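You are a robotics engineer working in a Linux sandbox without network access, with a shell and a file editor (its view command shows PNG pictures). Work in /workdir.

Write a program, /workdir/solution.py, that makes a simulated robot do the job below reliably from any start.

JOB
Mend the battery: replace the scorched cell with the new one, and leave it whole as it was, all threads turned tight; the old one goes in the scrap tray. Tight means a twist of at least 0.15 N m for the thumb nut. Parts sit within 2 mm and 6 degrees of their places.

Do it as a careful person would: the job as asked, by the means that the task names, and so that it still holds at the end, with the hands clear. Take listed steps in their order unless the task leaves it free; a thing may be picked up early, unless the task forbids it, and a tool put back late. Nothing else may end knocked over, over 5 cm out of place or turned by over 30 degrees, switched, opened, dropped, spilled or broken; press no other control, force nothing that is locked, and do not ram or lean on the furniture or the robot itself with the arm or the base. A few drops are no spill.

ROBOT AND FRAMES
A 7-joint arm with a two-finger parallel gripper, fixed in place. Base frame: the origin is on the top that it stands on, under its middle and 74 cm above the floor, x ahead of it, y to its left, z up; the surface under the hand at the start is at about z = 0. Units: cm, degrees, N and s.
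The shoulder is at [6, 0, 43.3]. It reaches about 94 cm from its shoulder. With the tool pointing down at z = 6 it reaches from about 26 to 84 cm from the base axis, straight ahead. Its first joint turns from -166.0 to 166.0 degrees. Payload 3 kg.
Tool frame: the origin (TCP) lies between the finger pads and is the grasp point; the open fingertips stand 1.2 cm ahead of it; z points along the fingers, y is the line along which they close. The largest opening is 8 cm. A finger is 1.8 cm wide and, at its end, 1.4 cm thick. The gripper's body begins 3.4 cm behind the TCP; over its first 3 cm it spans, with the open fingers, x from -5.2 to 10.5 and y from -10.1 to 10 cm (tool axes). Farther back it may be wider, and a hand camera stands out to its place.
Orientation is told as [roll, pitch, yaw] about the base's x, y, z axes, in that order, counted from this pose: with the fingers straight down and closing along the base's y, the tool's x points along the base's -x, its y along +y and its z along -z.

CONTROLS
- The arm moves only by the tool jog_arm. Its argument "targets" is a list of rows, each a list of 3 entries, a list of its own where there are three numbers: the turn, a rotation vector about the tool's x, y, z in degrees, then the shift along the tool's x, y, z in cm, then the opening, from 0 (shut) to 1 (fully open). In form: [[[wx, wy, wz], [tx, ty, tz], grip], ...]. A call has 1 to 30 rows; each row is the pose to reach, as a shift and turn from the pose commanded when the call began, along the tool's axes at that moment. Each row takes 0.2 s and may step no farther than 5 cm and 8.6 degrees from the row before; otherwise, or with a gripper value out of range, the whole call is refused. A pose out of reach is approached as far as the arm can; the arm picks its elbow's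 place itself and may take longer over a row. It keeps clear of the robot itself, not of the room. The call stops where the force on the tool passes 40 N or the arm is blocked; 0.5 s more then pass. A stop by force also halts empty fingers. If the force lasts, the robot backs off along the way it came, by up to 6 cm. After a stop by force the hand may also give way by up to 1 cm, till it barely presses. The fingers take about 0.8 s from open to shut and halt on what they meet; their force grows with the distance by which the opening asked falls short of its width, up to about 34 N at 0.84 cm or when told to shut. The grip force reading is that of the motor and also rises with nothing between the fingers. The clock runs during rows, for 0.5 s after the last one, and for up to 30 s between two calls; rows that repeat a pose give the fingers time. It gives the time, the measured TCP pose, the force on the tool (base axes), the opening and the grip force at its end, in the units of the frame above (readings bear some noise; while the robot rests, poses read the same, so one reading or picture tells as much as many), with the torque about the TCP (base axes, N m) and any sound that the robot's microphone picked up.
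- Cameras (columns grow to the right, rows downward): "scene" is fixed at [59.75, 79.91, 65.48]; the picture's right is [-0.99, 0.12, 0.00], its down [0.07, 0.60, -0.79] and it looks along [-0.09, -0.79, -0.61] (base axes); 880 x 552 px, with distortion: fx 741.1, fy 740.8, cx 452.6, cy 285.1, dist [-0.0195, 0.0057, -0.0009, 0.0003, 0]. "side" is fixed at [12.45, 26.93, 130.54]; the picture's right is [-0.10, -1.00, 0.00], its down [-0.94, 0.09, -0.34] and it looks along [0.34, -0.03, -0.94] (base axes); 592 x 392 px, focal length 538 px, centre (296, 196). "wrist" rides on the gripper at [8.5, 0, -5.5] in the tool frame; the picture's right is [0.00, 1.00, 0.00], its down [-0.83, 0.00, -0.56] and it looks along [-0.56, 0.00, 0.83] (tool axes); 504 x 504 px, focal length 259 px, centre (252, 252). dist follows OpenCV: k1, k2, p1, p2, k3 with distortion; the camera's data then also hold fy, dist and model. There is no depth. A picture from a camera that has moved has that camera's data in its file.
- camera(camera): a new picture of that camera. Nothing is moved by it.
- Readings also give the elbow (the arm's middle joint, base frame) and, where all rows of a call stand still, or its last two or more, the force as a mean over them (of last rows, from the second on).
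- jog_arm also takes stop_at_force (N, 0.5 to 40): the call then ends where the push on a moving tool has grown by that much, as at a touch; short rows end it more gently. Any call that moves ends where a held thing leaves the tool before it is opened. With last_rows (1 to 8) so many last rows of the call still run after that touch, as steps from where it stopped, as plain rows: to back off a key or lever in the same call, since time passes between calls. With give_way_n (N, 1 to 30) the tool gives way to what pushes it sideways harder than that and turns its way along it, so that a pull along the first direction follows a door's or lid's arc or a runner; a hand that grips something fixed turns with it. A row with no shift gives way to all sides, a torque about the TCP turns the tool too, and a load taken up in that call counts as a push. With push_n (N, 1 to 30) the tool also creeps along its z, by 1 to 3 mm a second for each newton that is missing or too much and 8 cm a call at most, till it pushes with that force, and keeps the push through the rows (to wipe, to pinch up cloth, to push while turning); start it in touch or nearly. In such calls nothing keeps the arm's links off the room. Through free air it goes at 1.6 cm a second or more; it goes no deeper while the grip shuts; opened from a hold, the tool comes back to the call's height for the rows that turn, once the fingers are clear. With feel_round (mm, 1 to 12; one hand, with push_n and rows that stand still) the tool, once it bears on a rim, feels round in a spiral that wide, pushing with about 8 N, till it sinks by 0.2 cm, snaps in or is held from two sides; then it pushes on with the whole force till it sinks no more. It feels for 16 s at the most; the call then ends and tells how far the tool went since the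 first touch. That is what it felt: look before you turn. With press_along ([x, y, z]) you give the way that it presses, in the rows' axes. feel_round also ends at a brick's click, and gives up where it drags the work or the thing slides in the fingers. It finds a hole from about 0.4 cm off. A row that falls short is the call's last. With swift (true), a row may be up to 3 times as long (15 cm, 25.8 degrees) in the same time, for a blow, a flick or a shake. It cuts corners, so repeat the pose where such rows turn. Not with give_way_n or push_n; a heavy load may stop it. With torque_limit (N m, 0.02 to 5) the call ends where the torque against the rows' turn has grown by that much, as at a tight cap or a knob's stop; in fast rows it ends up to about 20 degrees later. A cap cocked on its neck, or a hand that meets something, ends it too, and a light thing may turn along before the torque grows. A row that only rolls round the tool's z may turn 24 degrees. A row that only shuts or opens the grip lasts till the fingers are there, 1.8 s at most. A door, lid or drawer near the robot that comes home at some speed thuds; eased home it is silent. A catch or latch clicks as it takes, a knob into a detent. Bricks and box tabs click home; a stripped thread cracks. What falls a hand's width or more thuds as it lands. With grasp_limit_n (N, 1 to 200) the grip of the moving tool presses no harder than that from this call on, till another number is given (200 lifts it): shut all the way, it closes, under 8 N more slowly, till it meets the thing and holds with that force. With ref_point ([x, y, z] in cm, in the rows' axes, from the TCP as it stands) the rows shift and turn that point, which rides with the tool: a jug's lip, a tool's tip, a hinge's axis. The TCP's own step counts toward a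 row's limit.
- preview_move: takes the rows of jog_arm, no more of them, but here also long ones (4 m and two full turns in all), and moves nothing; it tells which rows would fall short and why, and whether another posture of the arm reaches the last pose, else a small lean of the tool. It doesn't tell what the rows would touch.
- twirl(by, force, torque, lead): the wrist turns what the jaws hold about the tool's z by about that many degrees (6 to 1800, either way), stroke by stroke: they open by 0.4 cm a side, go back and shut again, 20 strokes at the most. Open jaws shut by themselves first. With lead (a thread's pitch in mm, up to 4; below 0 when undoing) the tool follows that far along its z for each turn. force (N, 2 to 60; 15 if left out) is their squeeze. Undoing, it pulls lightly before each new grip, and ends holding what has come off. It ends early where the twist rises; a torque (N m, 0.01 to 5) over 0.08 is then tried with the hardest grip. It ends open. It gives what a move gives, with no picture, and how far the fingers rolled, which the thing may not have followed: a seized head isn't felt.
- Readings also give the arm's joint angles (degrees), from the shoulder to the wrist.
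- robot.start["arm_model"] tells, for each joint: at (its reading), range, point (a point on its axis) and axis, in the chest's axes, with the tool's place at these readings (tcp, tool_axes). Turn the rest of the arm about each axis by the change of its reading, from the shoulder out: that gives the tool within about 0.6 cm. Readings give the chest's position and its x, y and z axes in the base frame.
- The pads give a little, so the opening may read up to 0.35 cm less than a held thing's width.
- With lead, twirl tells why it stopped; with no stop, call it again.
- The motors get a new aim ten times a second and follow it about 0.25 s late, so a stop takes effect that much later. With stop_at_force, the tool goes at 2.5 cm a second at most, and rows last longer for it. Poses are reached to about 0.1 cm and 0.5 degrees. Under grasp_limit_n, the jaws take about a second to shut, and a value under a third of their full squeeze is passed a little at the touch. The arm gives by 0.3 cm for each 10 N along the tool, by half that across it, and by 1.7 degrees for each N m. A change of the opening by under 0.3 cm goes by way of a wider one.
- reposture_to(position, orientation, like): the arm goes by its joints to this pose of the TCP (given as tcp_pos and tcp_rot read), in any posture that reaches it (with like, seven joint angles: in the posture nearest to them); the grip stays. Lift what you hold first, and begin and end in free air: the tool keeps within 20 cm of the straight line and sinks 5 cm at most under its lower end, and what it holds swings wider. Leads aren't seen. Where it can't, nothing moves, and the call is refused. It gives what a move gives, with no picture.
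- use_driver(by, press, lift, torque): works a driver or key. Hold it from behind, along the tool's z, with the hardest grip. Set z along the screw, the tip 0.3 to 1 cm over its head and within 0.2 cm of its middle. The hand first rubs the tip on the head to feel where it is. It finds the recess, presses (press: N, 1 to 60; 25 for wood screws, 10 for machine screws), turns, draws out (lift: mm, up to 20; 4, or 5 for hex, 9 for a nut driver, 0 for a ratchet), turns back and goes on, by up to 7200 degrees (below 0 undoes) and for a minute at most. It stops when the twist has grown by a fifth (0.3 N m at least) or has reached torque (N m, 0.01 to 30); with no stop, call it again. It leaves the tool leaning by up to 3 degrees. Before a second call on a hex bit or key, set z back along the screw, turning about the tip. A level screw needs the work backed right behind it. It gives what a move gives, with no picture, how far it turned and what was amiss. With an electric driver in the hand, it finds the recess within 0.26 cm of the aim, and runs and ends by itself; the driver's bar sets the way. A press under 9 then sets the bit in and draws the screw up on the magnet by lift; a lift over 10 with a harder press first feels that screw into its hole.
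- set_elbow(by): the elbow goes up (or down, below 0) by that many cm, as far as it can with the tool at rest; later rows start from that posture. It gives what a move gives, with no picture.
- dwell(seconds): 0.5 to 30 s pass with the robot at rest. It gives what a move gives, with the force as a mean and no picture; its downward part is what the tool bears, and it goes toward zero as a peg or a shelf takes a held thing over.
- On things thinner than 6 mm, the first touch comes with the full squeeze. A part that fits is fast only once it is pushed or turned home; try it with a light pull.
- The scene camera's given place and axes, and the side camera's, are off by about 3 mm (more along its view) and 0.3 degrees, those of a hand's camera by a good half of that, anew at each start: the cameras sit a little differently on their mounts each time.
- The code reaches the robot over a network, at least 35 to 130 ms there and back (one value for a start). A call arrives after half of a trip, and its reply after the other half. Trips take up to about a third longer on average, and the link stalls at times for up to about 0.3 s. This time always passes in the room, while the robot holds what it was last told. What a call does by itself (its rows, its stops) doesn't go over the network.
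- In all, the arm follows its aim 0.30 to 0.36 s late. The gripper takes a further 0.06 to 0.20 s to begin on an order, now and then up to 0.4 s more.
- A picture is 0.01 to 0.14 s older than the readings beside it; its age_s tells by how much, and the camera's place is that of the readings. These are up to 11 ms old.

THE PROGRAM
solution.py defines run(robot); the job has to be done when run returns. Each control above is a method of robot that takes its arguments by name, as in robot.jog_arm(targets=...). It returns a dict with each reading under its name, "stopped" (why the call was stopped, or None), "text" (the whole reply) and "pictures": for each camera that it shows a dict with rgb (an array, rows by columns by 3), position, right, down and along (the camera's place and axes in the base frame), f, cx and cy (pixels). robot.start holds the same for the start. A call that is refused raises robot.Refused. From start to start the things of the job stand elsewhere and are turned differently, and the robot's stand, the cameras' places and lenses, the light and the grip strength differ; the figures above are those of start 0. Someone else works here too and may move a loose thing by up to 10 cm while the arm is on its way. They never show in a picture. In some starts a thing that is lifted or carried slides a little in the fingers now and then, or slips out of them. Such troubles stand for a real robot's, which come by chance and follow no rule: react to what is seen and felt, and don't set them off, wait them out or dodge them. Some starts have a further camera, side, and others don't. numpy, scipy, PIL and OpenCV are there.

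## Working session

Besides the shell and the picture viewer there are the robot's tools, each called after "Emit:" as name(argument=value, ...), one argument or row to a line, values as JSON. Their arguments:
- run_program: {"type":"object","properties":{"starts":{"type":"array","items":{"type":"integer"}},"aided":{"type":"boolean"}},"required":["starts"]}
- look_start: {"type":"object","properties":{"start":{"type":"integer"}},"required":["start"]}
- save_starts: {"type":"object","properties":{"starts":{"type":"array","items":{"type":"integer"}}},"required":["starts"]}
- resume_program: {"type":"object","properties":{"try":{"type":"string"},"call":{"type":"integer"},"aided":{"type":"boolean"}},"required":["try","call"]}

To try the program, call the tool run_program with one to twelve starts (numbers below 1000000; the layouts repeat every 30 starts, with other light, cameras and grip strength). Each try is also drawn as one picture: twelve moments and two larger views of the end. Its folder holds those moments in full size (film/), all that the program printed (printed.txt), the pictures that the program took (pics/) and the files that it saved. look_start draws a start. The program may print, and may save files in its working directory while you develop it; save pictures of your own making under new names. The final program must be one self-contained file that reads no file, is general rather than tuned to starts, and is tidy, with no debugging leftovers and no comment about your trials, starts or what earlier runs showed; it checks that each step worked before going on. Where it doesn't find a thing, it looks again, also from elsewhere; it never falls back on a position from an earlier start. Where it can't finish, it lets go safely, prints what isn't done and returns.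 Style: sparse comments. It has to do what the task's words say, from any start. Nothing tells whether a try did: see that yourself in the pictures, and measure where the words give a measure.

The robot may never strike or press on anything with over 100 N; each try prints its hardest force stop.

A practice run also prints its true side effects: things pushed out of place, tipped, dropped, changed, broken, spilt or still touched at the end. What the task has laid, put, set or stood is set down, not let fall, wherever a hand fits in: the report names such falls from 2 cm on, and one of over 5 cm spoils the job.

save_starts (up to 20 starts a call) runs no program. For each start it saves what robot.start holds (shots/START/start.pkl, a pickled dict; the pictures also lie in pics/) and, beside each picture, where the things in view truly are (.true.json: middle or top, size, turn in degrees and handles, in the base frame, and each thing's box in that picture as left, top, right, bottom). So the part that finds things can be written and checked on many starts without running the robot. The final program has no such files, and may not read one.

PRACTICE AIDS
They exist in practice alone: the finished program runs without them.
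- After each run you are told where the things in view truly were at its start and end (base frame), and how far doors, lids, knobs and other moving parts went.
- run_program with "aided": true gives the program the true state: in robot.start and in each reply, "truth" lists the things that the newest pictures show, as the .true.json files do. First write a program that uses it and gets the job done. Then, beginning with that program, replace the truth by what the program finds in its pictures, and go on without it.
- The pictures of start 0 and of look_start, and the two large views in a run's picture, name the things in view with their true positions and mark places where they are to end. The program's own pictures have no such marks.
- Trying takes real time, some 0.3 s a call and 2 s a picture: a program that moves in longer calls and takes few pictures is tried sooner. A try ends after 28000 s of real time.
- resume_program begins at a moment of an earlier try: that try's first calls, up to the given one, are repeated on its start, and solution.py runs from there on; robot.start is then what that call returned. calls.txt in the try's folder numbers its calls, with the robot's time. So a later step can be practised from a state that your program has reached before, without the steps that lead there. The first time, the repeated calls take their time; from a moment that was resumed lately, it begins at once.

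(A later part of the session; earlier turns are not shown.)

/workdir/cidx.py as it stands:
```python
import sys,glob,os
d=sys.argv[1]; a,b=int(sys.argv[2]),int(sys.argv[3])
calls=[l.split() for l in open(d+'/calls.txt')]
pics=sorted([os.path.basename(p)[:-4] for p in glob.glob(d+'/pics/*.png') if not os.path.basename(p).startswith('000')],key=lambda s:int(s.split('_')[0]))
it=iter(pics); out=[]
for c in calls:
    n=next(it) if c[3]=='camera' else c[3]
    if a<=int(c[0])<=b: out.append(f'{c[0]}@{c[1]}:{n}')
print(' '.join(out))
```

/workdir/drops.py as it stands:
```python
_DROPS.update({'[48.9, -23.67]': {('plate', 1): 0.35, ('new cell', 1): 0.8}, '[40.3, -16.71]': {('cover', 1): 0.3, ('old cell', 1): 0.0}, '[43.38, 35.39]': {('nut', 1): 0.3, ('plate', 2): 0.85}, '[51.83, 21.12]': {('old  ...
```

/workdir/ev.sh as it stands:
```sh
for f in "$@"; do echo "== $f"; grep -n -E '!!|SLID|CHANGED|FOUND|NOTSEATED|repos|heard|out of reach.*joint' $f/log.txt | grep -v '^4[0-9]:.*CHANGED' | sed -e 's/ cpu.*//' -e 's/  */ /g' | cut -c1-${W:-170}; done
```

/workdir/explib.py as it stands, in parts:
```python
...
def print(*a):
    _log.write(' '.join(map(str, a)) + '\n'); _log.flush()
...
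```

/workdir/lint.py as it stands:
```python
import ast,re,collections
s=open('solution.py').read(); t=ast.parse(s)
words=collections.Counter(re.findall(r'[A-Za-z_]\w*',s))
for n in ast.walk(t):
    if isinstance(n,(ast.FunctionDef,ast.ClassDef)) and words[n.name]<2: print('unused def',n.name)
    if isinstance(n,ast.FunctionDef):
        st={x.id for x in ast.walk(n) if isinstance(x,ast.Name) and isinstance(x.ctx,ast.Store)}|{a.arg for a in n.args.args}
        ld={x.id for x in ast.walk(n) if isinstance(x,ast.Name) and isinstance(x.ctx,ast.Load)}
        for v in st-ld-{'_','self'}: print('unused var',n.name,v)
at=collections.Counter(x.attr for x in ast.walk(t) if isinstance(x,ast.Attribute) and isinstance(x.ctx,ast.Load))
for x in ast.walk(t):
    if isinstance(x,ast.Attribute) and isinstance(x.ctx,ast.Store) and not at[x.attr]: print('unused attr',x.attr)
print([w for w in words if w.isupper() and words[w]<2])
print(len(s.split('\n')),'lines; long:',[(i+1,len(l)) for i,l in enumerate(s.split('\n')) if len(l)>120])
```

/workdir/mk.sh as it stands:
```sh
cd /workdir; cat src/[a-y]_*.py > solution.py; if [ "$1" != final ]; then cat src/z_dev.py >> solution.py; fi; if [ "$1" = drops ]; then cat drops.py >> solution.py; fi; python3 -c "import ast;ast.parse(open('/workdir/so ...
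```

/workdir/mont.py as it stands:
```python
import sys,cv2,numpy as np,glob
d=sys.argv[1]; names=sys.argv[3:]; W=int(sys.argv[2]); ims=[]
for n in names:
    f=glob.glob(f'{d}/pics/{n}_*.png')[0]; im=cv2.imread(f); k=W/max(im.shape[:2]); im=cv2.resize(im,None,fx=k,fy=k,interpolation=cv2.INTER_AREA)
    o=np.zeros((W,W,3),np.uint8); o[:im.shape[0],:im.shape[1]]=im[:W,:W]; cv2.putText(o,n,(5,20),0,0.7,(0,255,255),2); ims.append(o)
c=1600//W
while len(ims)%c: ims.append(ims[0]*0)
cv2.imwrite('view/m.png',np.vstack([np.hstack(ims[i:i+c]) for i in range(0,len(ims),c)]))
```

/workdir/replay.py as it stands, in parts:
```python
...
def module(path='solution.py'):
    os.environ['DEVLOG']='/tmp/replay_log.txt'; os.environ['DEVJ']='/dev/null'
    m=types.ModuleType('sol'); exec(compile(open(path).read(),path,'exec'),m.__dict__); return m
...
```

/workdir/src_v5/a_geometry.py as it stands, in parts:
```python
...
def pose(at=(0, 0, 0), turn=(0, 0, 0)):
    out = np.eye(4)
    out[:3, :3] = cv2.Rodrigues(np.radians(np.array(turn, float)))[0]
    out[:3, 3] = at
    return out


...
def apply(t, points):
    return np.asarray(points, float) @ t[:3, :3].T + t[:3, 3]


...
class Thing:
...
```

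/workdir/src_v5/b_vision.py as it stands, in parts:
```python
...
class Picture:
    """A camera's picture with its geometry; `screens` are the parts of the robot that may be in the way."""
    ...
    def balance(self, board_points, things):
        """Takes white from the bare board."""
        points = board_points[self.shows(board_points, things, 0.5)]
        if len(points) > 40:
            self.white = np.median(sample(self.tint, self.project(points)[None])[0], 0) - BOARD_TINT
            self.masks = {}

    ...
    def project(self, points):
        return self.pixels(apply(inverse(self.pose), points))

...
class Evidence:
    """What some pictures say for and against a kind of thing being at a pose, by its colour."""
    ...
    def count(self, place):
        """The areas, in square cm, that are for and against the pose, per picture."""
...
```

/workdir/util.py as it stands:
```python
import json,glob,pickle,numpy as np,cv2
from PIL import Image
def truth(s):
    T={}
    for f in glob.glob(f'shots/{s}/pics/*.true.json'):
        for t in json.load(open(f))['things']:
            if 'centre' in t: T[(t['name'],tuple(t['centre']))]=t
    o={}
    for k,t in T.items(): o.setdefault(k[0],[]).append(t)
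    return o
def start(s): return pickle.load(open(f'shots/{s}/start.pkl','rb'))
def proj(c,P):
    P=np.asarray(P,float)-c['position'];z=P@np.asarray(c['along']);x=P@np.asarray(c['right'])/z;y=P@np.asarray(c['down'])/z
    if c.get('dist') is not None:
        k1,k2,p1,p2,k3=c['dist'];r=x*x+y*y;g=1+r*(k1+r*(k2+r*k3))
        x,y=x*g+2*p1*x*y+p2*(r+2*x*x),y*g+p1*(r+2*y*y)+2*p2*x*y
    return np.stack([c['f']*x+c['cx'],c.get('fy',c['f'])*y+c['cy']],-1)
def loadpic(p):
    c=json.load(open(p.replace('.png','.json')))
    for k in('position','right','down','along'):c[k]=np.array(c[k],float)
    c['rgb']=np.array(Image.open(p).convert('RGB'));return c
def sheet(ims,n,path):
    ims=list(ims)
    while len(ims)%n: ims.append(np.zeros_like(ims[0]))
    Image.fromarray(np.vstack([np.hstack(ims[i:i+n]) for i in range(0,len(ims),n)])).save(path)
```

```bash
cd /workdir && W=150 bash ev.sh runs/030_*; for d in runs/030_*; do echo $d $(grep -c "torque asked for" $d/replies.txt) $(grep -c "insert/settle/move" $d/log.txt) $(grep "check_seat" $d/log.txt | grep '#' | awk '{printf "%s-%s ", $3,$4}'); done; grep "torque asked for" runs/030_start658/replies.txt | python3 -c "
import sys,json
for l in sys.stdin: print(json.loads(l)[2]['stopped'])"
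```

```text
== runs/030_start378
267: # check_load SLID plate [50.2 48.79 11.42] yaw 44.8 up [ 0.01 -0. 1. ] in hand [0.01 0.02 1.63] [ 0.13 -0.15 0. ]
336: # check_load SLID old cell [40.75 13.24 10.96] yaw 16.0 up [0.78 0.23 0.58] in hand [-0.15 0.01 3.35] [ 0.09 1.47 -0. ]
381: # search FOUND old cell [40.27 13.05 2.71] yaw 15.9 up [-0.96 -0.27 0. ]
== runs/030_start409
392: # search FOUND old cell [40.99 -0.34 2.71] yaw -104.7 up [-0.25 -0.97 -0. ]
== runs/030_start440
381: # search FOUND old cell [55.52 6.06 2.71] yaw -45.7 up [-0.7 0.71 0. ]
480:282 refit/insert/travel/move jog_a t 722.9 [70.05, 38.88, 14.75] [-0.2, 0.0, 45.6] op 0.0 Fz 0.6 j [-8, 8, 51] heard: thud
481: !! Setback it slipped out of the fingers
505: # search FOUND plate [70.1 38.98 1.53] yaw 45.5 up [-0. -0. 1.]
== runs/030_start471
328: # check_load SLID old cell [47.81 -0.83 11.17] yaw -104.8 up [-0.22 -0.85 0.48] in hand [-0.18 -0.01 3.2 ] [ 0.33 1.91 -0. ]
379: # search FOUND old cell [47.58 -0.59 2.71] yaw -105.9 up [-0.28 -0.96 -0. ]
== runs/030_start503
149: # check_load SLID nut [51.19 36.39 12.04] yaw 104.3 up [0. 0. 1.] in hand [-0.11 0.01 1. ] [ 0.02 -0.27 0. ]
385: # search FOUND old cell [36.73 2.53 2.71] yaw -104.1 up [-0.24 -0.97 -0. ]
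605: !! Setback it is not where it was
635: # search FOUND nut [46.88 1.28 2.11] yaw 2.5 up [0. 0. 1.]
== runs/030_start534
348: # check_load SLID old cell [36.32 1.69 11.81] yaw -105.6 up [-0.23 -0.83 0.5 ] in hand [ 0.28 -0.02 2.87] [ 0.01 -0.3 0. ]
360: # check_load SLID old cell [36.37 1.87 6.6 ] yaw -104.4 up [-0.23 -0.85 0.47] in hand [-0.06 -0.02 3.26] [ 0.25 1.8 -0. ]
395: # search FOUND old cell [36.73 2.41 2.71] yaw -104.1 up [-0.24 -0.97 -0. ]
560: # check_load SLID cover [48.05 39.65 4.68] yaw 44.7 up [-0. 0. 1.] in hand [-0.01 0.03 3.83] [ 0.49 -0.05 0. ]
== runs/030_start565
345: # check_load SLID old cell [44.37 -4.07 11.18] yaw -104.6 up [-0.22 -0.85 0.47] in hand [-0.18 -0.08 3.26] [ 0.69 1.75 -0. ]
394: # search FOUND old cell [44.71 -3.42 2.71] yaw -104.2 up [-0.24 -0.97 -0. ]
== runs/030_start596
329: # check_load SLID old cell [54.8 5.98 11.46] yaw 15.0 up [0.77 0.2 0.61] in hand [0.24 0.01 2.81] [-0.1 -0.38 0. ]
374: # search FOUND old cell [54.52 5.67 2.71] yaw 13.3 up [-0.97 -0.23 0. ]
== runs/030_start627
350: # check_load SLID old cell [40.73 5.99 6.64] yaw 16.2 up [0.77 0.22 0.6 ] in hand [-0.28 0.02 3.18] [ 0.02 -0.41 0. ]
383: # search FOUND old cell [39.68 5.68 2.71] yaw 16.1 up [-0.96 -0.28 0. ]
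== runs/030_start658
72: # search FOUND new cell [63.15 14.66 4.65] yaw 7.5 up [-0. 0. 1.]
411: # search FOUND old cell [45.02 -3.7 2.71] yaw -104.8 up [-0.26 -0.97 -0. ]
458: # check_load SLID new cell [55.95 14.27 13.52] yaw 67.7 up [0.05 0.04 1. ] in hand [ 0.25 -0.03 2.91] [-0.01 3.88 0. ]
716: !! Setback it is not where it was
746: # search FOUND nut [53.28 30.3 2.11] yaw 7.5 up [-0. 0. 1.]
runs/030_start378 3 7 seated-new seated-plate seated-cover seated-nut seated-nut seated-nut seated-nut seated-nut seated-cover
runs/030_start409 3 7 seated-new seated-plate seated-cover seated-nut seated-nut seated-nut seated-nut seated-nut seated-cover
runs/030_start440 3 7 seated-new seated-plate seated-cover seated-nut seated-nut seated-nut seated-nut seated-nut seated-cover
runs/030_start471 3 7 seated-new seated-plate seated-cover seated-nut seated-nut seated-nut seated-nut seated-nut seated-cover
runs/030_start503 3 8 seated-new seated-plate seated-cover seated-nut seated-nut seated-nut seated-nut seated-nut seated-cover
runs/030_start534 3 7 seated-new seated-plate seated-cover seated-nut seated-nut seated-nut seated-nut seated-nut seated-cover
runs/030_start565 3 7 seated-new seated-plate seated-cover seated-nut seated-nut seated-nut seated-nut seated-nut seated-cover
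runs/030_start596 3 7 seated-new seated-plate seated-cover seated-nut seated-nut seated-nut seated-nut seated-nut seated-cover
runs/030_start627 3 7 seated-new seated-plate seated-cover seated-nut seated-nut seated-nut seated-nut seated-nut seated-cover
runs/030_start658 3 7 seated-new seated-plate seated-cover seated-nut seated-nut seated-nut seated-nut seated-nut seated-cover
the twist at the wrist rose to the torque asked for
the twist at the wrist rose to the torque asked for
the twist at the wrist rose to the torque asked for
```

```bash
cd /workdir && grep "torque asked for" runs/030_start658/replies.txt | tail -1 | python3 -c "
import sys,json
for l in sys.stdin: r=json.loads(l); print(r[1]); print(r[2]['text'])"; bash mk.sh final && python3 lint.py && grep -n -E "open\(|truth|print\(|import " solution.py; grep -n "#" solution.py | grep -v -e "# --"
```

```text
{'force': 30, 'by': 1800, 'lead': 0.8, 'torque': 0.24}
time: 1410.3
tcp_pos: [51.76, 10.1, 11.73]
tcp_rot: [0.0, -0.1, 44.4]
contact_force: [-0.1, -0.4, -0.5]
mean force: [0.02, -0.23, -0.06]
wrist_torque: [0.05, -0.01, -0.05]
opening: 3.43
gripper_force: 0.1
joint angles: [3.1, 26.6, 6.9, 140.5, -13.1, 13.3, -22.3]
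elbow: [27.06, 2.13, 67.8]
chest position: [-0.01, 0.02, 43.3]
chest axes: [[1.0, 0.0, 0.0], [0.0, 1.0, 0.0], [0.0, 0.0, 1.0]]
fingers rolled: 0.0
strokes: 2
stopped: the twist at the wrist rose to the torque asked for
['INTER_LINEAR', 'BORDER_REPLICATE', 'MORPH_OPEN', 'CC_STAT_AREA', 'TCP']
1885 lines; long: []
5:import copy
6:import itertools
7:from collections import namedtuple
8:from contextlib import suppress
9:from functools import lru_cache
11:import cv2
12:import numpy as np
13:from scipy.spatial import cKDTree
14:from scipy.spatial.transform import Rotation
1872:                print(f"Could not {name}: {why}.")
1884:    print("Not done: " + "; ".join(undone) + "." if undone else "The battery is mended.")
200:# Tests on log(red / green), log(blue / green) and log brightness, all relative to white.
729:            # With the wrist bent backward, raising the elbow would flip the wrist over.
765:# The ways in which a part can rest, as its own direction that then points up.
967:        # The leaflet leans back from the board's long edge and faces the scene camera.
1141:# Where to grip a part, in its own frame. `depth` is how far that point lies ahead of the TCP, and
1142:# `toe` how far the fingertips must stay above the part's lowest point.
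1157:# Near the board the hand cannot lean far; set down so far short of upright, a part tips the rest of the way.
1250:            # The nuts go behind the pack and the cover to one side, which leaves the front to the plate.
1392:        # One view judges a small round part's distance poorly, so for these only changes of the view count.
1557:# Heights above its seat at which a part first comes between others, meets its studs or well, and counts as
1558:# having gone in; how far aside it may be when it meets them, and the height of that mouth in its own frame.
1603:        # Against the black holder, the charred cell shows by its edges alone.
1820:            # A nut that goes tight while it is still high is cocked: start it anew.
1874:                # With the old cell out of its well, the pack can still be put together.
```

Emit:
run_program(
  starts=[1029,2017,3040,4013,5122,6008,7071,8126,9033,10215,11308,12469],
)

```text
start 1029: the program ran to its end; ended at 1370 s after 470 calls; force stops 0; side effects: none; picture: runs/031_start1029/film.png
truly, at the start (base frame, cm): new cell middle [75.2, 44.2, 4.7], turned -151.0 degrees; pack cover middle [56.2, 28.6, 7.0], turned -135.0 degrees; thumb nut middle [60.6, 33.0, 11.0], turned -135.0 degrees; thumb nut middle [51.8, 24.3, 11.0], turned -135.0 degrees; pack scrap top [44.5, 9.9, 1.8], turned -135.0 degrees
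truly, at the end (base frame, cm): battery cell middle [59.2, 31.6, 5.1], turned -136.0 degrees; battery cell middle [57.7, 30.1, 5.1], turned -135.0 degrees; new cell middle [56.2, 28.6, 5.1], turned -152.0 degrees; battery cell middle [54.6, 27.1, 5.1], turned -136.0 degrees; battery cell middle [53.1, 25.6, 5.1], turned -136.0 degrees; contact plate middle [56.2, 28.6, 9.0], turned -135.0 degrees; pack cover middle [56.2, 28.6, 7.0], turned -136.0 degrees; thumb nut middle [60.6, 33.0, 11.0], turned 15.0 degrees; thumb nut middle [51.7, 24.3, 11.0], turned -7.0 degrees; scorched cell middle [44.1, 9.2, 2.7], turned -75.0 degrees; pack scrap top [44.5, 9.9, 1.8], turned -135.0 degrees; cell holder middle [56.2, 28.6, 6.3], turned -135.0 degrees; grey work board middle [56.2, 28.6, 1.4], turned -135.0 degrees; leaflet middle [76.0, 8.9, 13.3], turned -135.0 degrees; scrap tray middle [44.5, 9.9, 2.7], turned -135.0 degrees
The battery is mended.

start 2017: the program ran to its end; ended at 1314 s after 471 calls; force stops 0; side effects: none; picture: runs/031_start2017/film.png
truly, at the start (base frame, cm): new cell middle [68.2, 41.9, 4.7], turned -147.0 degrees; pack cover middle [59.7, 25.1, 7.0], turned -135.0 degrees; thumb nut middle [64.1, 29.5, 11.0], turned -135.0 degrees; thumb nut middle [55.4, 20.7, 11.0], turned -135.0 degrees; pack scrap top [48.1, 6.4, 1.8], turned -135.0 degrees; scrap tray middle [48.1, 6.4, 2.7], turned -135.0 degrees; cell holder middle [59.7, 25.1, 6.3], turned -135.0 degrees; grey work board middle [59.7, 25.1, 1.4], turned -135.0 degrees; leaflet middle [79.0, 4.7, 13.3], turned -134.0 degrees
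truly, at the end (base frame, cm): battery cell middle [62.8, 28.1, 5.1], turned -135.0 degrees; battery cell middle [61.3, 26.6, 5.1], turned -135.0 degrees; new cell middle [59.8, 25.1, 5.1], turned -147.0 degrees; battery cell middle [58.2, 23.6, 5.1], turned -136.0 degrees; battery cell middle [56.7, 22.0, 5.1], turned -135.0 degrees; contact plate middle [59.8, 25.1, 9.0], turned -135.0 degrees; pack cover middle [59.8, 25.0, 7.0], turned -135.0 degrees; thumb nut middle [64.2, 29.5, 11.0], turned 17.0 degrees; thumb nut middle [55.4, 20.7, 11.0], turned -92.0 degrees; scorched cell middle [47.7, 4.8, 2.7], turned -77.0 degrees; pack scrap top [48.1, 6.4, 1.8], turned -135.0 degrees; cell holder middle [59.8, 25.1, 6.3], turned -135.0 degrees; grey work board middle [59.7, 25.1, 1.4], turned -135.0 degrees; leaflet middle [79.0, 4.7, 13.3], turned -134.0 degrees; scrap tray middle [48.1, 6.4, 2.7], turned -135.0 degrees
The battery is mended.

start 3040: the program ran to its end; ended at 1416 s after 509 calls; force stops 0; side effects: none; picture: runs/031_start3040/film.png
truly, at the start (base frame, cm): new cell middle [78.2, 36.9, 4.7], turned -106.0 degrees; pack cover middle [59.7, 25.1, 7.0], turned -135.0 degrees; thumb nut middle [64.1, 29.5, 11.0], turned -135.0 degrees; thumb nut middle [55.4, 20.7, 11.0], turned -135.0 degrees; pack scrap top [62.3, 13.7, 1.8], turned 60.0 degrees; scrap tray middle [62.3, 13.7, 2.7], turned 60.0 degrees; leaflet middle [79.1, 3.9, 13.3], turned -136.0 degrees; cell holder middle [59.7, 25.1, 6.3], turned -135.0 degrees; grey work board middle [59.7, 25.1, 1.4], turned -135.0 degrees
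truly, at the end (base frame, cm): pack cover middle [59.8, 25.1, 7.0], turned -136.0 degrees; thumb nut middle [64.1, 29.4, 11.0], turned 77.0 degrees; thumb nut middle [55.3, 20.7, 11.0], turned -2.0 degrees; scorched cell middle [61.6, 11.6, 2.7], turned -179.0 degrees; pack scrap top [62.3, 13.7, 1.8], turned 60.0 degrees; cell holder middle [59.7, 25.1, 6.3], turned -135.0 degrees; grey work board middle [59.7, 25.1, 1.4], turned -135.0 degrees; scrap tray middle [62.3, 13.7, 2.7], turned 60.0 degrees; leaflet middle [79.1, 3.9, 13.3], turned -136.0 degrees
The battery is mended.

start 4013: the program ran to its end; ended at 1386 s after 483 calls; force stops 0; side effects: none; picture: runs/031_start4013/film.png
truly, at the start (base frame, cm): new cell middle [57.3, 22.9, 4.7], turned -129.0 degrees; pack cover middle [49.1, 21.6, 7.0], turned -135.0 degrees; thumb nut middle [53.5, 26.0, 11.0], turned -135.0 degrees; thumb nut middle [44.8, 17.2, 11.0], turned -135.0 degrees; pack scrap top [37.5, 2.8, 1.8], turned -135.0 degrees; leaflet middle [68.6, 0.9, 13.3], turned -133.0 degrees; scrap tray middle [37.5, 2.8, 2.7], turned -135.0 degrees; cell holder middle [49.1, 21.6, 6.3], turned -135.0 degrees; grey work board middle [49.1, 21.6, 1.4], turned -135.0 degrees
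truly, at the end (base frame, cm): battery cell middle [52.2, 24.5, 5.1], turned -136.0 degrees; battery cell middle [50.6, 23.0, 5.1], turned -135.0 degrees; new cell middle [49.1, 21.6, 5.1], turned -85.0 degrees; battery cell middle [47.6, 20.0, 5.1], turned -136.0 degrees; battery cell middle [46.0, 18.5, 5.1], turned -135.0 degrees; contact plate middle [49.1, 21.6, 9.0], turned -135.0 degrees; pack cover middle [49.2, 21.6, 7.0], turned -136.0 degrees; thumb nut middle [53.5, 25.9, 11.0], turned -95.0 degrees; thumb nut middle [44.7, 17.2, 11.0], turned -27.0 degrees; scorched cell middle [36.8, 2.5, 2.7], turned 165.0 degrees; pack scrap top [37.5, 2.8, 1.8], turned -135.0 degrees; cell holder middle [49.1, 21.5, 6.3], turned -135.0 degrees; grey work board middle [49.1, 21.6, 1.4], turned -135.0 degrees; leaflet middle [68.6, 0.9, 13.3], turned -133.0 degrees; scrap tray middle [37.5, 2.8, 2.7], turned -135.0 degrees
The battery is mended.

start 5122: the program ran to its end; ended at 1661 s after 611 calls; force stops 0; side effects: none; picture: runs/031_start5122/film.png
truly, at the start (base frame, cm): new cell middle [46.5, 32.4, 4.7], turned 83.0 degrees; pack cover middle [59.7, 32.2, 7.0], turned -135.0 degrees; thumb nut middle [64.1, 36.6, 11.0], turned -135.0 degrees; thumb nut middle [55.4, 27.8, 11.0], turned -135.0 degrees; pack scrap top [69.1, 27.4, 1.8], turned -126.0 degrees
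truly, at the end (base frame, cm): pack cover middle [59.8, 32.2, 7.0], turned -136.0 degrees; thumb nut middle [64.1, 36.5, 11.0], turned 1.0 degrees; thumb nut middle [55.3, 27.8, 11.0], turned -97.0 degrees; scorched cell middle [69.3, 26.8, 2.7], turned 115.0 degrees; pack scrap top [69.1, 27.4, 1.8], turned -126.0 degrees; cell holder middle [59.7, 32.1, 6.3], turned -135.0 degrees; grey work board middle [59.7, 32.2, 1.4], turned -135.0 degrees; scrap tray middle [69.1, 27.4, 2.7], turned -126.0 degrees; leaflet middle [79.5, 12.4, 13.3], turned -135.0 degrees
The battery is mended.

start 6008: the program ran to its end; ended at 1408 s after 494 calls; force stops 0; side effects: none; picture: runs/031_start6008/film.png
truly, at the start (base frame, cm): new cell middle [53.2, 7.5, 4.7], turned -109.0 degrees; pack cover middle [59.7, 18.0, 7.0], turned -135.0 degrees; thumb nut middle [64.1, 22.4, 11.0], turned -135.0 degrees; thumb nut middle [55.4, 13.7, 11.0], turned -135.0 degrees; pack scrap top [48.1, -0.7, 1.8], turned -135.0 degrees
truly, at the end (base frame, cm): battery cell middle [62.8, 21.0, 5.1], turned -135.0 degrees; battery cell middle [61.2, 19.5, 5.1], turned -135.0 degrees; new cell middle [59.8, 18.0, 5.1], turned -110.0 degrees; battery cell middle [58.2, 16.5, 5.1], turned -135.0 degrees; battery cell middle [56.6, 15.0, 5.1], turned -135.0 degrees; contact plate middle [59.8, 18.0, 9.0], turned -136.0 degrees; pack cover middle [59.8, 18.1, 7.0], turned -136.0 degrees; thumb nut middle [64.1, 22.4, 11.0], turned 96.0 degrees; thumb nut middle [55.3, 13.7, 11.0], turned -86.0 degrees; scorched cell middle [48.1, 0.0, 2.7], turned 165.0 degrees; pack scrap top [48.1, -0.7, 1.8], turned -135.0 degrees; cell holder middle [59.7, 18.0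, 6.3], turned -135.0 degrees; grey work board middle [59.7, 18.0, 1.4], turned -135.0 degrees; leaflet middle [79.5, -1.7, 13.3], turned -135.0 degrees; scrap tray middle [48.1, -0.7, 2.7], turned -135.0 degrees
The battery is mended.

start 7071: the program ran to its end; ended at 1399 s after 493 calls; force stops 0; side effects: none; picture: runs/031_start7071/film.png
truly, at the start (base frame, cm): new cell middle [80.5, 28.1, 4.7], turned -144.0 degrees; pack cover middle [59.7, 18.0, 7.0], turned -135.0 degrees; thumb nut middle [64.1, 22.4, 11.0], turned -135.0 degrees; thumb nut middle [55.4, 13.7, 11.0], turned -135.0 degrees; pack scrap top [48.1, -0.7, 1.8], turned -135.0 degrees
truly, at the end (base frame, cm): battery cell middle [62.8, 21.0, 5.1], turned -136.0 degrees; battery cell middle [61.3, 19.5, 5.1], turned -136.0 degrees; new cell middle [59.7, 18.0, 5.1], turned -146.0 degrees; battery cell middle [58.2, 16.5, 5.1], turned -135.0 degrees; battery cell middle [56.6, 15.0, 5.1], turned -135.0 degrees; contact plate middle [59.7, 18.0, 9.0], turned -136.0 degrees; pack cover middle [59.7, 18.0, 7.0], turned -135.0 degrees; thumb nut middle [64.1, 22.4, 11.0], turned 90.0 degrees; thumb nut middle [55.3, 13.7, 11.0], turned -10.0 degrees; scorched cell middle [48.3, 0.1, 2.7], turned 165.0 degrees; pack scrap top [48.1, -0.7, 1.8], turned -135.0 degrees; cell holder middle [59.7, 18.0, 6.3], turned -135.0 degrees; grey work board middle [59.7, 18.0, 1.4], turned -135.0 degrees; scrap tray middle [48.1, -0.7, 2.7], turned -135.0 degrees; leaflet middle [79.8, -2.6, 13.3], turned -135.0 degrees
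The battery is mended.

start 8126: the program ran to its end; ended at 1424 s after 483 calls; force stops 0; side effects: none; picture: runs/031_start8126/film.png
truly, at the start (base frame, cm): new cell middle [75.7, 35.4, 4.7], turned -71.0 degrees; pack cover middle [66.8, 25.1, 7.0], turned -135.0 degrees; thumb nut middle [71.2, 29.5, 11.0], turned -135.0 degrees; thumb nut middle [62.4, 20.7, 11.0], turned -135.0 degrees; pack scrap top [55.2, 6.4, 1.8], turned -135.0 degrees; cell holder middle [66.8, 25.1, 6.3], turned -135.0 degrees; scrap tray middle [55.2, 6.4, 2.7], turned -135.0 degrees; grey work board middle [66.8, 25.1, 1.4], turned -135.0 degrees
truly, at the end (base frame, cm): battery cell middle [69.9, 28.1, 5.1], turned -136.0 degrees; battery cell middle [68.3, 26.6, 5.1], turned -136.0 degrees; new cell middle [66.8, 25.1, 5.1], turned -57.0 degrees; battery cell middle [65.3, 23.6, 5.1], turned -136.0 degrees; battery cell middle [63.7, 22.1, 5.1], turned -136.0 degrees; contact plate middle [66.7, 25.1, 9.0], turned -135.0 degrees; pack cover middle [66.8, 25.1, 7.0], turned -135.0 degrees; thumb nut middle [71.2, 29.4, 11.0], turned 36.0 degrees; thumb nut middle [62.4, 20.7, 11.0], turned 71.0 degrees; scorched cell middle [54.5, 4.7, 2.7], turned -76.0 degrees; pack scrap top [55.1, 6.4, 1.8], turned -135.0 degrees; cell holder middle [66.8, 25.1, 6.3], turned -135.0 degrees; grey work board middle [66.8, 25.1, 1.4], turned -135.0 degrees; leaflet middle [86.6, 5.3, 13.3], turned -135.0 degrees; scrap tray middle [55.1, 6.4, 2.7], turned -135.0 degrees
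The battery is mended.

start 9033: the program ran to its end; ended at 1406 s after 482 calls; force stops 0; side effects: none; picture: runs/031_start9033/film.png
truly, at the start (base frame, cm): new cell middle [65.3, 33.7, 4.7], turned 33.0 degrees; pack cover middle [59.8, 18.0, 7.0], turned -135.0 degrees; thumb nut middle [64.1, 22.4, 11.0], turned -135.0 degrees; thumb nut middle [55.4, 13.6, 11.0], turned -135.0 degrees; pack scrap top [47.7, 18.1, 1.8], turned -142.0 degrees; scrap tray middle [47.7, 18.1, 2.7], turned -142.0 degrees; cell holder middle [59.8, 18.0, 6.3], turned -135.0 degrees; grey work board middle [59.8, 18.0, 1.4], turned -135.0 degrees
truly, at the end (base frame, cm): battery cell middle [62.8, 21.0, 5.1], turned -135.0 degrees; battery cell middle [61.2, 19.5, 5.1], turned -135.0 degrees; new cell middle [59.7, 18.0, 5.1], turned 32.0 degrees; battery cell middle [58.2, 16.5, 5.1], turned -135.0 degrees; battery cell middle [56.6, 15.0, 5.1], turned -135.0 degrees; contact plate middle [59.7, 18.0, 9.0], turned -135.0 degrees; pack cover middle [59.8, 18.0, 7.0], turned -135.0 degrees; thumb nut middle [64.1, 22.4, 11.0], turned 14.0 degrees; thumb nut middle [55.3, 13.6, 11.0], turned 147.0 degrees; scorched cell middle [48.0, 17.8, 2.7], turned 68.0 degrees; pack scrap top [47.6, 18.1, 1.8], turned -142.0 degrees; cell holder middle [59.7, 18.0, 6.3], turned -135.0 degrees; grey work board middle [59.7, 18.0, 1.4], turned -135.0 degrees; scrap tray middle [47.6, 18.1, 2.7], turned -142.0 degrees; leaflet middle [79.5, -1.7, 13.3], turned -135.0 degrees
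The battery is mended.

start 10215: the program ran to its end; ended at 579 s after 187 calls; force stops 0; side effects: none; picture: runs/031_start10215/film.png
truly, at the start (base frame, cm): new cell middle [56.4, 19.6, 4.7], turned 135.0 degrees; pack cover middle [45.6, 18.0, 7.0], turned -135.0 degrees; thumb nut middle [50.0, 22.4, 11.0], turned -135.0 degrees; thumb nut middle [41.2, 13.7, 11.0], turned -135.0 degrees; pack scrap top [33.9, -0.7, 1.8], turned -135.0 degrees; cell holder middle [45.6, 18.0, 6.3], turned -135.0 degrees; grey work board middle [45.6, 18.0, 1.4], turned -135.0 degrees; leaflet middle [65.4, -1.7, 13.3], turned -135.0 degrees; scrap tray middle [33.9, -0.7, 2.7], turned -135.0 degrees
truly, at the end (base frame, cm): new cell middle [56.3, 19.6, 4.7], turned 135.0 degrees; pack cover middle [45.5, 18.0, 7.0], turned -135.0 degrees; thumb nut middle [48.7, 31.9, 3.5], turned -52.0 degrees; thumb nut middle [48.8, 31.8, 2.1], turned -50.0 degrees; pack scrap top [33.9, -0.7, 1.8], turned -135.0 degrees; scrap tray middle [33.9, -0.7, 2.7], turned -135.0 degrees; leaflet middle [65.4, -1.7, 13.3], turned -135.0 degrees; cell holder middle [45.6, 18.0, 6.3], turned -135.0 degrees
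Could not take off the second thumb nut: the nut was not found.
Not done: take off the second thumb nut; take off the cover; take off the contact plate; find the scorched cell; put the scorched cell in the scrap tray; put in the new cell; put back the contact plate; put back the cover; screw the first thumb nut tight; screw the second thumb nut tight; check that the first thumb nut is still tight; check the cover and stand clear.

start 11308: the program ran to its end; ended at 1435 s after 518 calls; force stops 0; side effects: none; picture: runs/031_start11308/film.png
truly, at the start (base frame, cm): new cell middle [63.1, 14.6, 4.7], turned 23.0 degrees; pack cover middle [56.2, 14.5, 7.0], turned -135.0 degrees; thumb nut middle [60.6, 18.9, 11.0], turned -135.0 degrees; thumb nut middle [51.8, 10.1, 11.0], turned -135.0 degrees; pack scrap top [44.5, -4.2, 1.8], turned -135.0 degrees; cell holder middle [56.2, 14.5, 6.3], turned -135.0 degrees; grey work board middle [56.2, 14.5, 1.4], turned -135.0 degrees; scrap tray middle [44.5, -4.2, 2.7], turned -135.0 degrees
truly, at the end (base frame, cm): battery cell middle [59.3, 17.5, 5.1], turned -135.0 degrees; battery cell middle [57.7, 16.0, 5.1], turned -135.0 degrees; new cell middle [56.2, 14.4, 5.1], turned 83.0 degrees; battery cell middle [54.7, 12.9, 5.1], turned -135.0 degrees; battery cell middle [53.1, 11.4, 5.1], turned -135.0 degrees; contact plate middle [56.1, 14.5, 9.0], turned -135.0 degrees; pack cover middle [56.3, 14.4, 7.0], turned -135.0 degrees; thumb nut middle [60.6, 18.8, 11.0], turned -48.0 degrees; thumb nut middle [51.8, 10.1, 11.0], turned 3.0 degrees; scorched cell middle [44.6, -3.8, 2.7], turned 165.0 degrees; pack scrap top [44.5, -4.2, 1.8], turned -135.0 degrees; cell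 holder middle [56.2, 14.5, 6.3], turned -135.0 degrees; grey work board middle [56.2, 14.5, 1.4], turned -135.0 degrees; leaflet middle [76.0, -5.3, 13.3], turned -135.0 degrees; scrap tray middle [44.5, -4.2, 2.7], turned -135.0 degrees
The battery is mended.

start 12469: the program ran to its end; ended at 1391 s after 493 calls; force stops 0; side effects: none; picture: runs/031_start12469/film.png
truly, at the start (base frame, cm): new cell middle [43.6, 20.2, 4.7], turned 176.0 degrees; pack cover middle [52.7, 18.0, 7.0], turned -135.0 degrees; thumb nut middle [57.1, 22.4, 11.0], turned -135.0 degrees; thumb nut middle [48.3, 13.6, 11.0], turned -135.0 degrees; pack scrap top [41.0, -0.7, 1.8], turned -135.0 degrees; scrap tray middle [41.0, -0.7, 2.7], turned -135.0 degrees
truly, at the end (base frame, cm): battery cell middle [55.7, 21.0, 5.1], turned -135.0 degrees; battery cell middle [54.2, 19.5, 5.1], turned -135.0 degrees; new cell middle [52.6, 18.0, 5.1], turned 145.0 degrees; battery cell middle [51.1, 16.5, 5.1], turned -135.0 degrees; battery cell middle [49.6, 14.9, 5.1], turned -135.0 degrees; contact plate middle [52.7, 18.0, 9.0], turned -135.0 degrees; pack cover middle [52.7, 18.0, 7.0], turned -135.0 degrees; thumb nut middle [57.1, 22.3, 11.0], turned -99.0 degrees; thumb nut middle [48.3, 13.6, 11.0], turned -4.0 degrees; scorched cell middle [41.1, -0.6, 2.7], turned 165.0 degrees; pack scrap top [41.0, -0.7, 1.8], turned -135.0 degrees; cell holder middle [52.7, 18.0, 6.3], turned -135.0 degrees; grey work board middle [52.7, 18.0, 1.4], turned -135.0 degrees; leaflet middle [72.8, -1.0, 13.3], turned -135.0 degrees; scrap tray middle [41.0, -0.7, 2.7], turned -135.0 degrees
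The battery is mended.
```

```bash
cd /workdir && cp solution.py final_031.py && cp -r src src_v6 && python3 cidx.py runs/031_start10215 52 118 | sed 's/jog_arm/j/g'; for s in 1029 2017 3040 4013 5122 6008 7071 8126 9033 11308 12469; do echo -n "== $s: "; grep -E "dwell|twirl" runs/031_start$s/calls.txt | awk '{printf "%s%s ", $1,substr($4,1,1)}'; echo; done
```

```text
52@69.8:j 53@71.4:j 54@71.5:064_wrist 55@73.2:j 56@75.2:j 57@76.7:j 58@77.9:j 59@79.1:j 60@80.2:j 61@148.6:twirl 62@212.6:twirl 63@260.2:twirl 64@260.3:079_wrist 65@261.9:j 66@262.0:081_wrist 67@262.6:082_scene 68@264.3:set_elbow 69@266.4:j 70@271.6:j 71@274.0:j 72@275.6:j 73@275.7:088_wrist 74@276.2:089_scene 75@278.5:j 76@278.6:091_wrist 77@279.1:092_scene 78@280.9:j 79@283.1:j 80@283.2:095_wrist 81@285.4:j 82@287.4:j 83@289.3:j 84@291.3:j 85@295.0:j 86@295.1:102_wrist 87@295.3:103_scene 88@296.9:j 89@298.5:j 90@298.6:106_wrist 91@300.3:j 92@302.2:j 93@303.8:j 94@371.7:twirl 95@433.7:twirl 96@480.1:twirl 97@480.2:116_wrist 98@481.8:j 99@481.9:118_wrist 100@482.5:119_scene 101@485.0:j 102@490.2:j 103@492.5:j 104@494.1:j 105@494.2:124_wrist 106@494.7:125_scene 107@497.0:j 108@497.1:127_wrist 109@497.6:128_scene 110@499.3:j 111@500.3:j 112@500.5:131_wrist 113@502.2:j 114@504.2:j 115@506.0:j 116@507.3:j 117@509.5:j 118@513.3:j
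== 1029: 54t 55t 56t 87t 88t 89t 197d 362t 379t 380t 416t 436t 437t 456t 
== 2017: 51t 52t 53t 83t 84t 85t 194d 363t 382t 383t 420t 437t 438t 457t 
== 3040: 52t 53t 54t 86t 87t 88t 197d 366t 383t 384t 455t 474t 475t 495t 
== 4013: 53t 54t 55t 89t 90t 91t 202d 375t 392t 393t 432t 449t 450t 469t 
== 5122: 56t 57t 58t 88t 89t 90t 197d 241d 283d 447d 497t 515t 516t 555t 575t 576t 597t 
== 6008: 53t 54t 55t 86t 87t 88t 200d 382t 400t 401t 442t 461t 462t 481t 
== 7071: 56t 57t 58t 89t 90t 91t 156d 210d 382t 399t 400t 440t 457t 458t 479t 
== 8126: 52t 53t 54t 83t 84t 85t 195d 371t 388t 389t 427t 448t 449t 469t 
== 9033: 61t 62t 63t 94t 95t 96t 204d 372t 389t 390t 391t 430t 448t 449t 468t 
== 11308: 73t 74t 75t 107t 108t 109t 116d 230d 406t 425t 426t 466t 484t 485t 504t 
== 12469: 61t 62t 63t 95t 96t 97t 217d 385t 405t 406t 443t 460t 461t 480t 
```

```bash
cd /workdir && python3 mont.py runs/031_start10215 400 095 102 103 118 119 124 125 127
```

```text
(no output)
```

View /workdir/view/m.png

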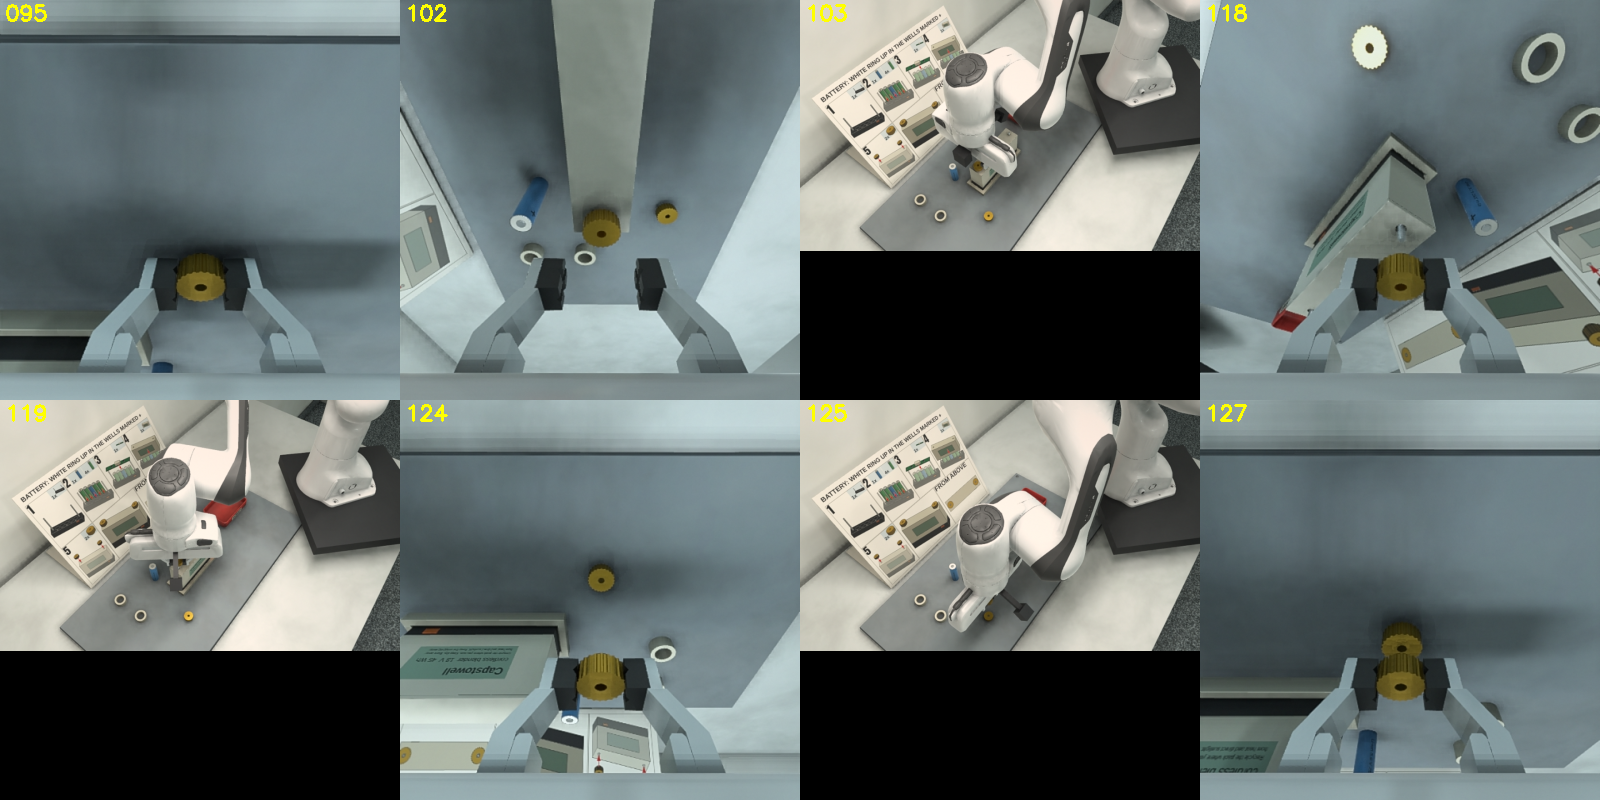

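```bash
cd /workdir && cat > t18.py <<'E'
from replay import *
np.set_printoptions(precision=2,suppress=True)
m=module(); d='runs/031_start10215/pics/'
frame=m.pose((45.6,18,0),45*m.Z); W={}
def P(n):
    p=m.Picture(loadpic(glob.glob(d+n+'_*.png')[0])); p.balance(m.apply(frame,m.BOARD_POINTS),[m.Thing('cover',frame@m.pose(7.05*m.Z))]); return p
nut=m.Thing('nut',m.pose((48.8,31.8,2.11)))
for n in ('102','118','119','124'):
    p=P(n); e=m.Evidence('nut',[p],[]); c=p.project(nut.at+(0.7,0,0.7)).astype(int)
    print(n,e.count(nut.pose),p.rgb[c[1],c[0]],p.tint[c[1],c[0]]-p.white,p.rgb.max((0,1)))
E
python3 t18.py; python3 cidx.py runs/031_start5122 180 300 | sed 's/[0-9]*@[0-9.]*:jog_arm/j/g; s/@[0-9.]*//g; s/_wrist/w/g; s/_scene/s/g'; python3 cidx.py runs/031_start5122 436 460 | sed 's/[0-9]*@[0-9.]*:jog_arm/j/g; s/@[0-9.]*//g; s/_wrist/w/g; s/_scene/s/g'
```

```text
102 [[3.63 0.77]] [142. 124.  44.] [ 0.22 -0.95 -0.24] [221. 234. 232.]
118 [[ 0.22 11.74]] [231. 240. 222.] [ 0.06 -0.07  0.44] [241. 245. 234.]
119 [[5.81 1.83]] [226. 179.  67.] [ 0.21 -0.85 -0.01] [255. 249. 237.]
124 [[4.59 0.62]] [111.  98.  34.] [ 0.22 -0.97 -0.42] [243. 255. 255.]
j 181:200w 182:201s j j j 186:205w 187:206s j 189:208w 190:209s j j 193:212w j j j 197:dwell j j 200:set_elbow j j 203:222w 204:223s 205:224_side j j 208:227w j 210:229w j j j 214:233w 215:234w 216:235s j j j 220:239w j 222:241w j 224:243w j 226:245w 227:246s j j 230:249w j j j j j 236:255w j 238:257w j j 241:dwell j j j 245:264w j 247:266w j j j 251:271w 252:272s 253:273_side j j 256:276w j 258:278w j 260:set_elbow j 262:282w j j j 266:286w j 268:288w j 270:290w j 272:292w 273:293s j j 276:296w j j j j 281:301w j 283:dwell j j j j j 289:309w 290:310s 291:311_side j j 294:314w j 296:316w j 298:set_elbow j 300:320w
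j j j j j j j 443:466w j 445:468w j 447:dwell j j j j 452:475w 453:476s 454:477_side j j 457:480w j j j
```

```bash
cd /workdir && python3 mont.py runs/031_start5122 266 222 249 257 264 271 278 296 301 309 316 468 475; python3 cidx.py runs/031_start3040 385 425 | sed 's/[0-9]*@[0-9.]*:jog_arm/j/g; s/@[0-9.]*//g; s/_wrist/w/g; s/_scene/s/g';  python3 cidx.py runs/031_start7071 148 165 | sed 's/[0-9]*@[0-9.]*:jog_arm/j/g; s/@[0-9.]*//g; s/_wrist/w/g; s/_scene/s/g'; python3 cidx.py runs/031_start11308 109 128 | sed 's/[0-9]*@[0-9.]*:jog_arm/j/g; s/@[0-9.]*//g; s/_wrist/w/g; s/_scene/s/g'
```

```text
j j j j j 390:413w j 392:415w j j 395:418w j 397:420w j 399:422w j 401:424w 402:425s j j 405:428w j j j j j 411:434w 412:435s 413:436_side j j 416:439w j 418:441w j 420:set_elbow j 422:445w j j j
j j j 151:168w j 153:170w 154:171s j 156:dwell j j j j j 162:179w 163:180s 164:181_side j
109:twirl 110:129w j 112:131w 113:132s j j 116:dwell j j j j 121:140w j 123:142w j j j 127:147w 128:148s
```

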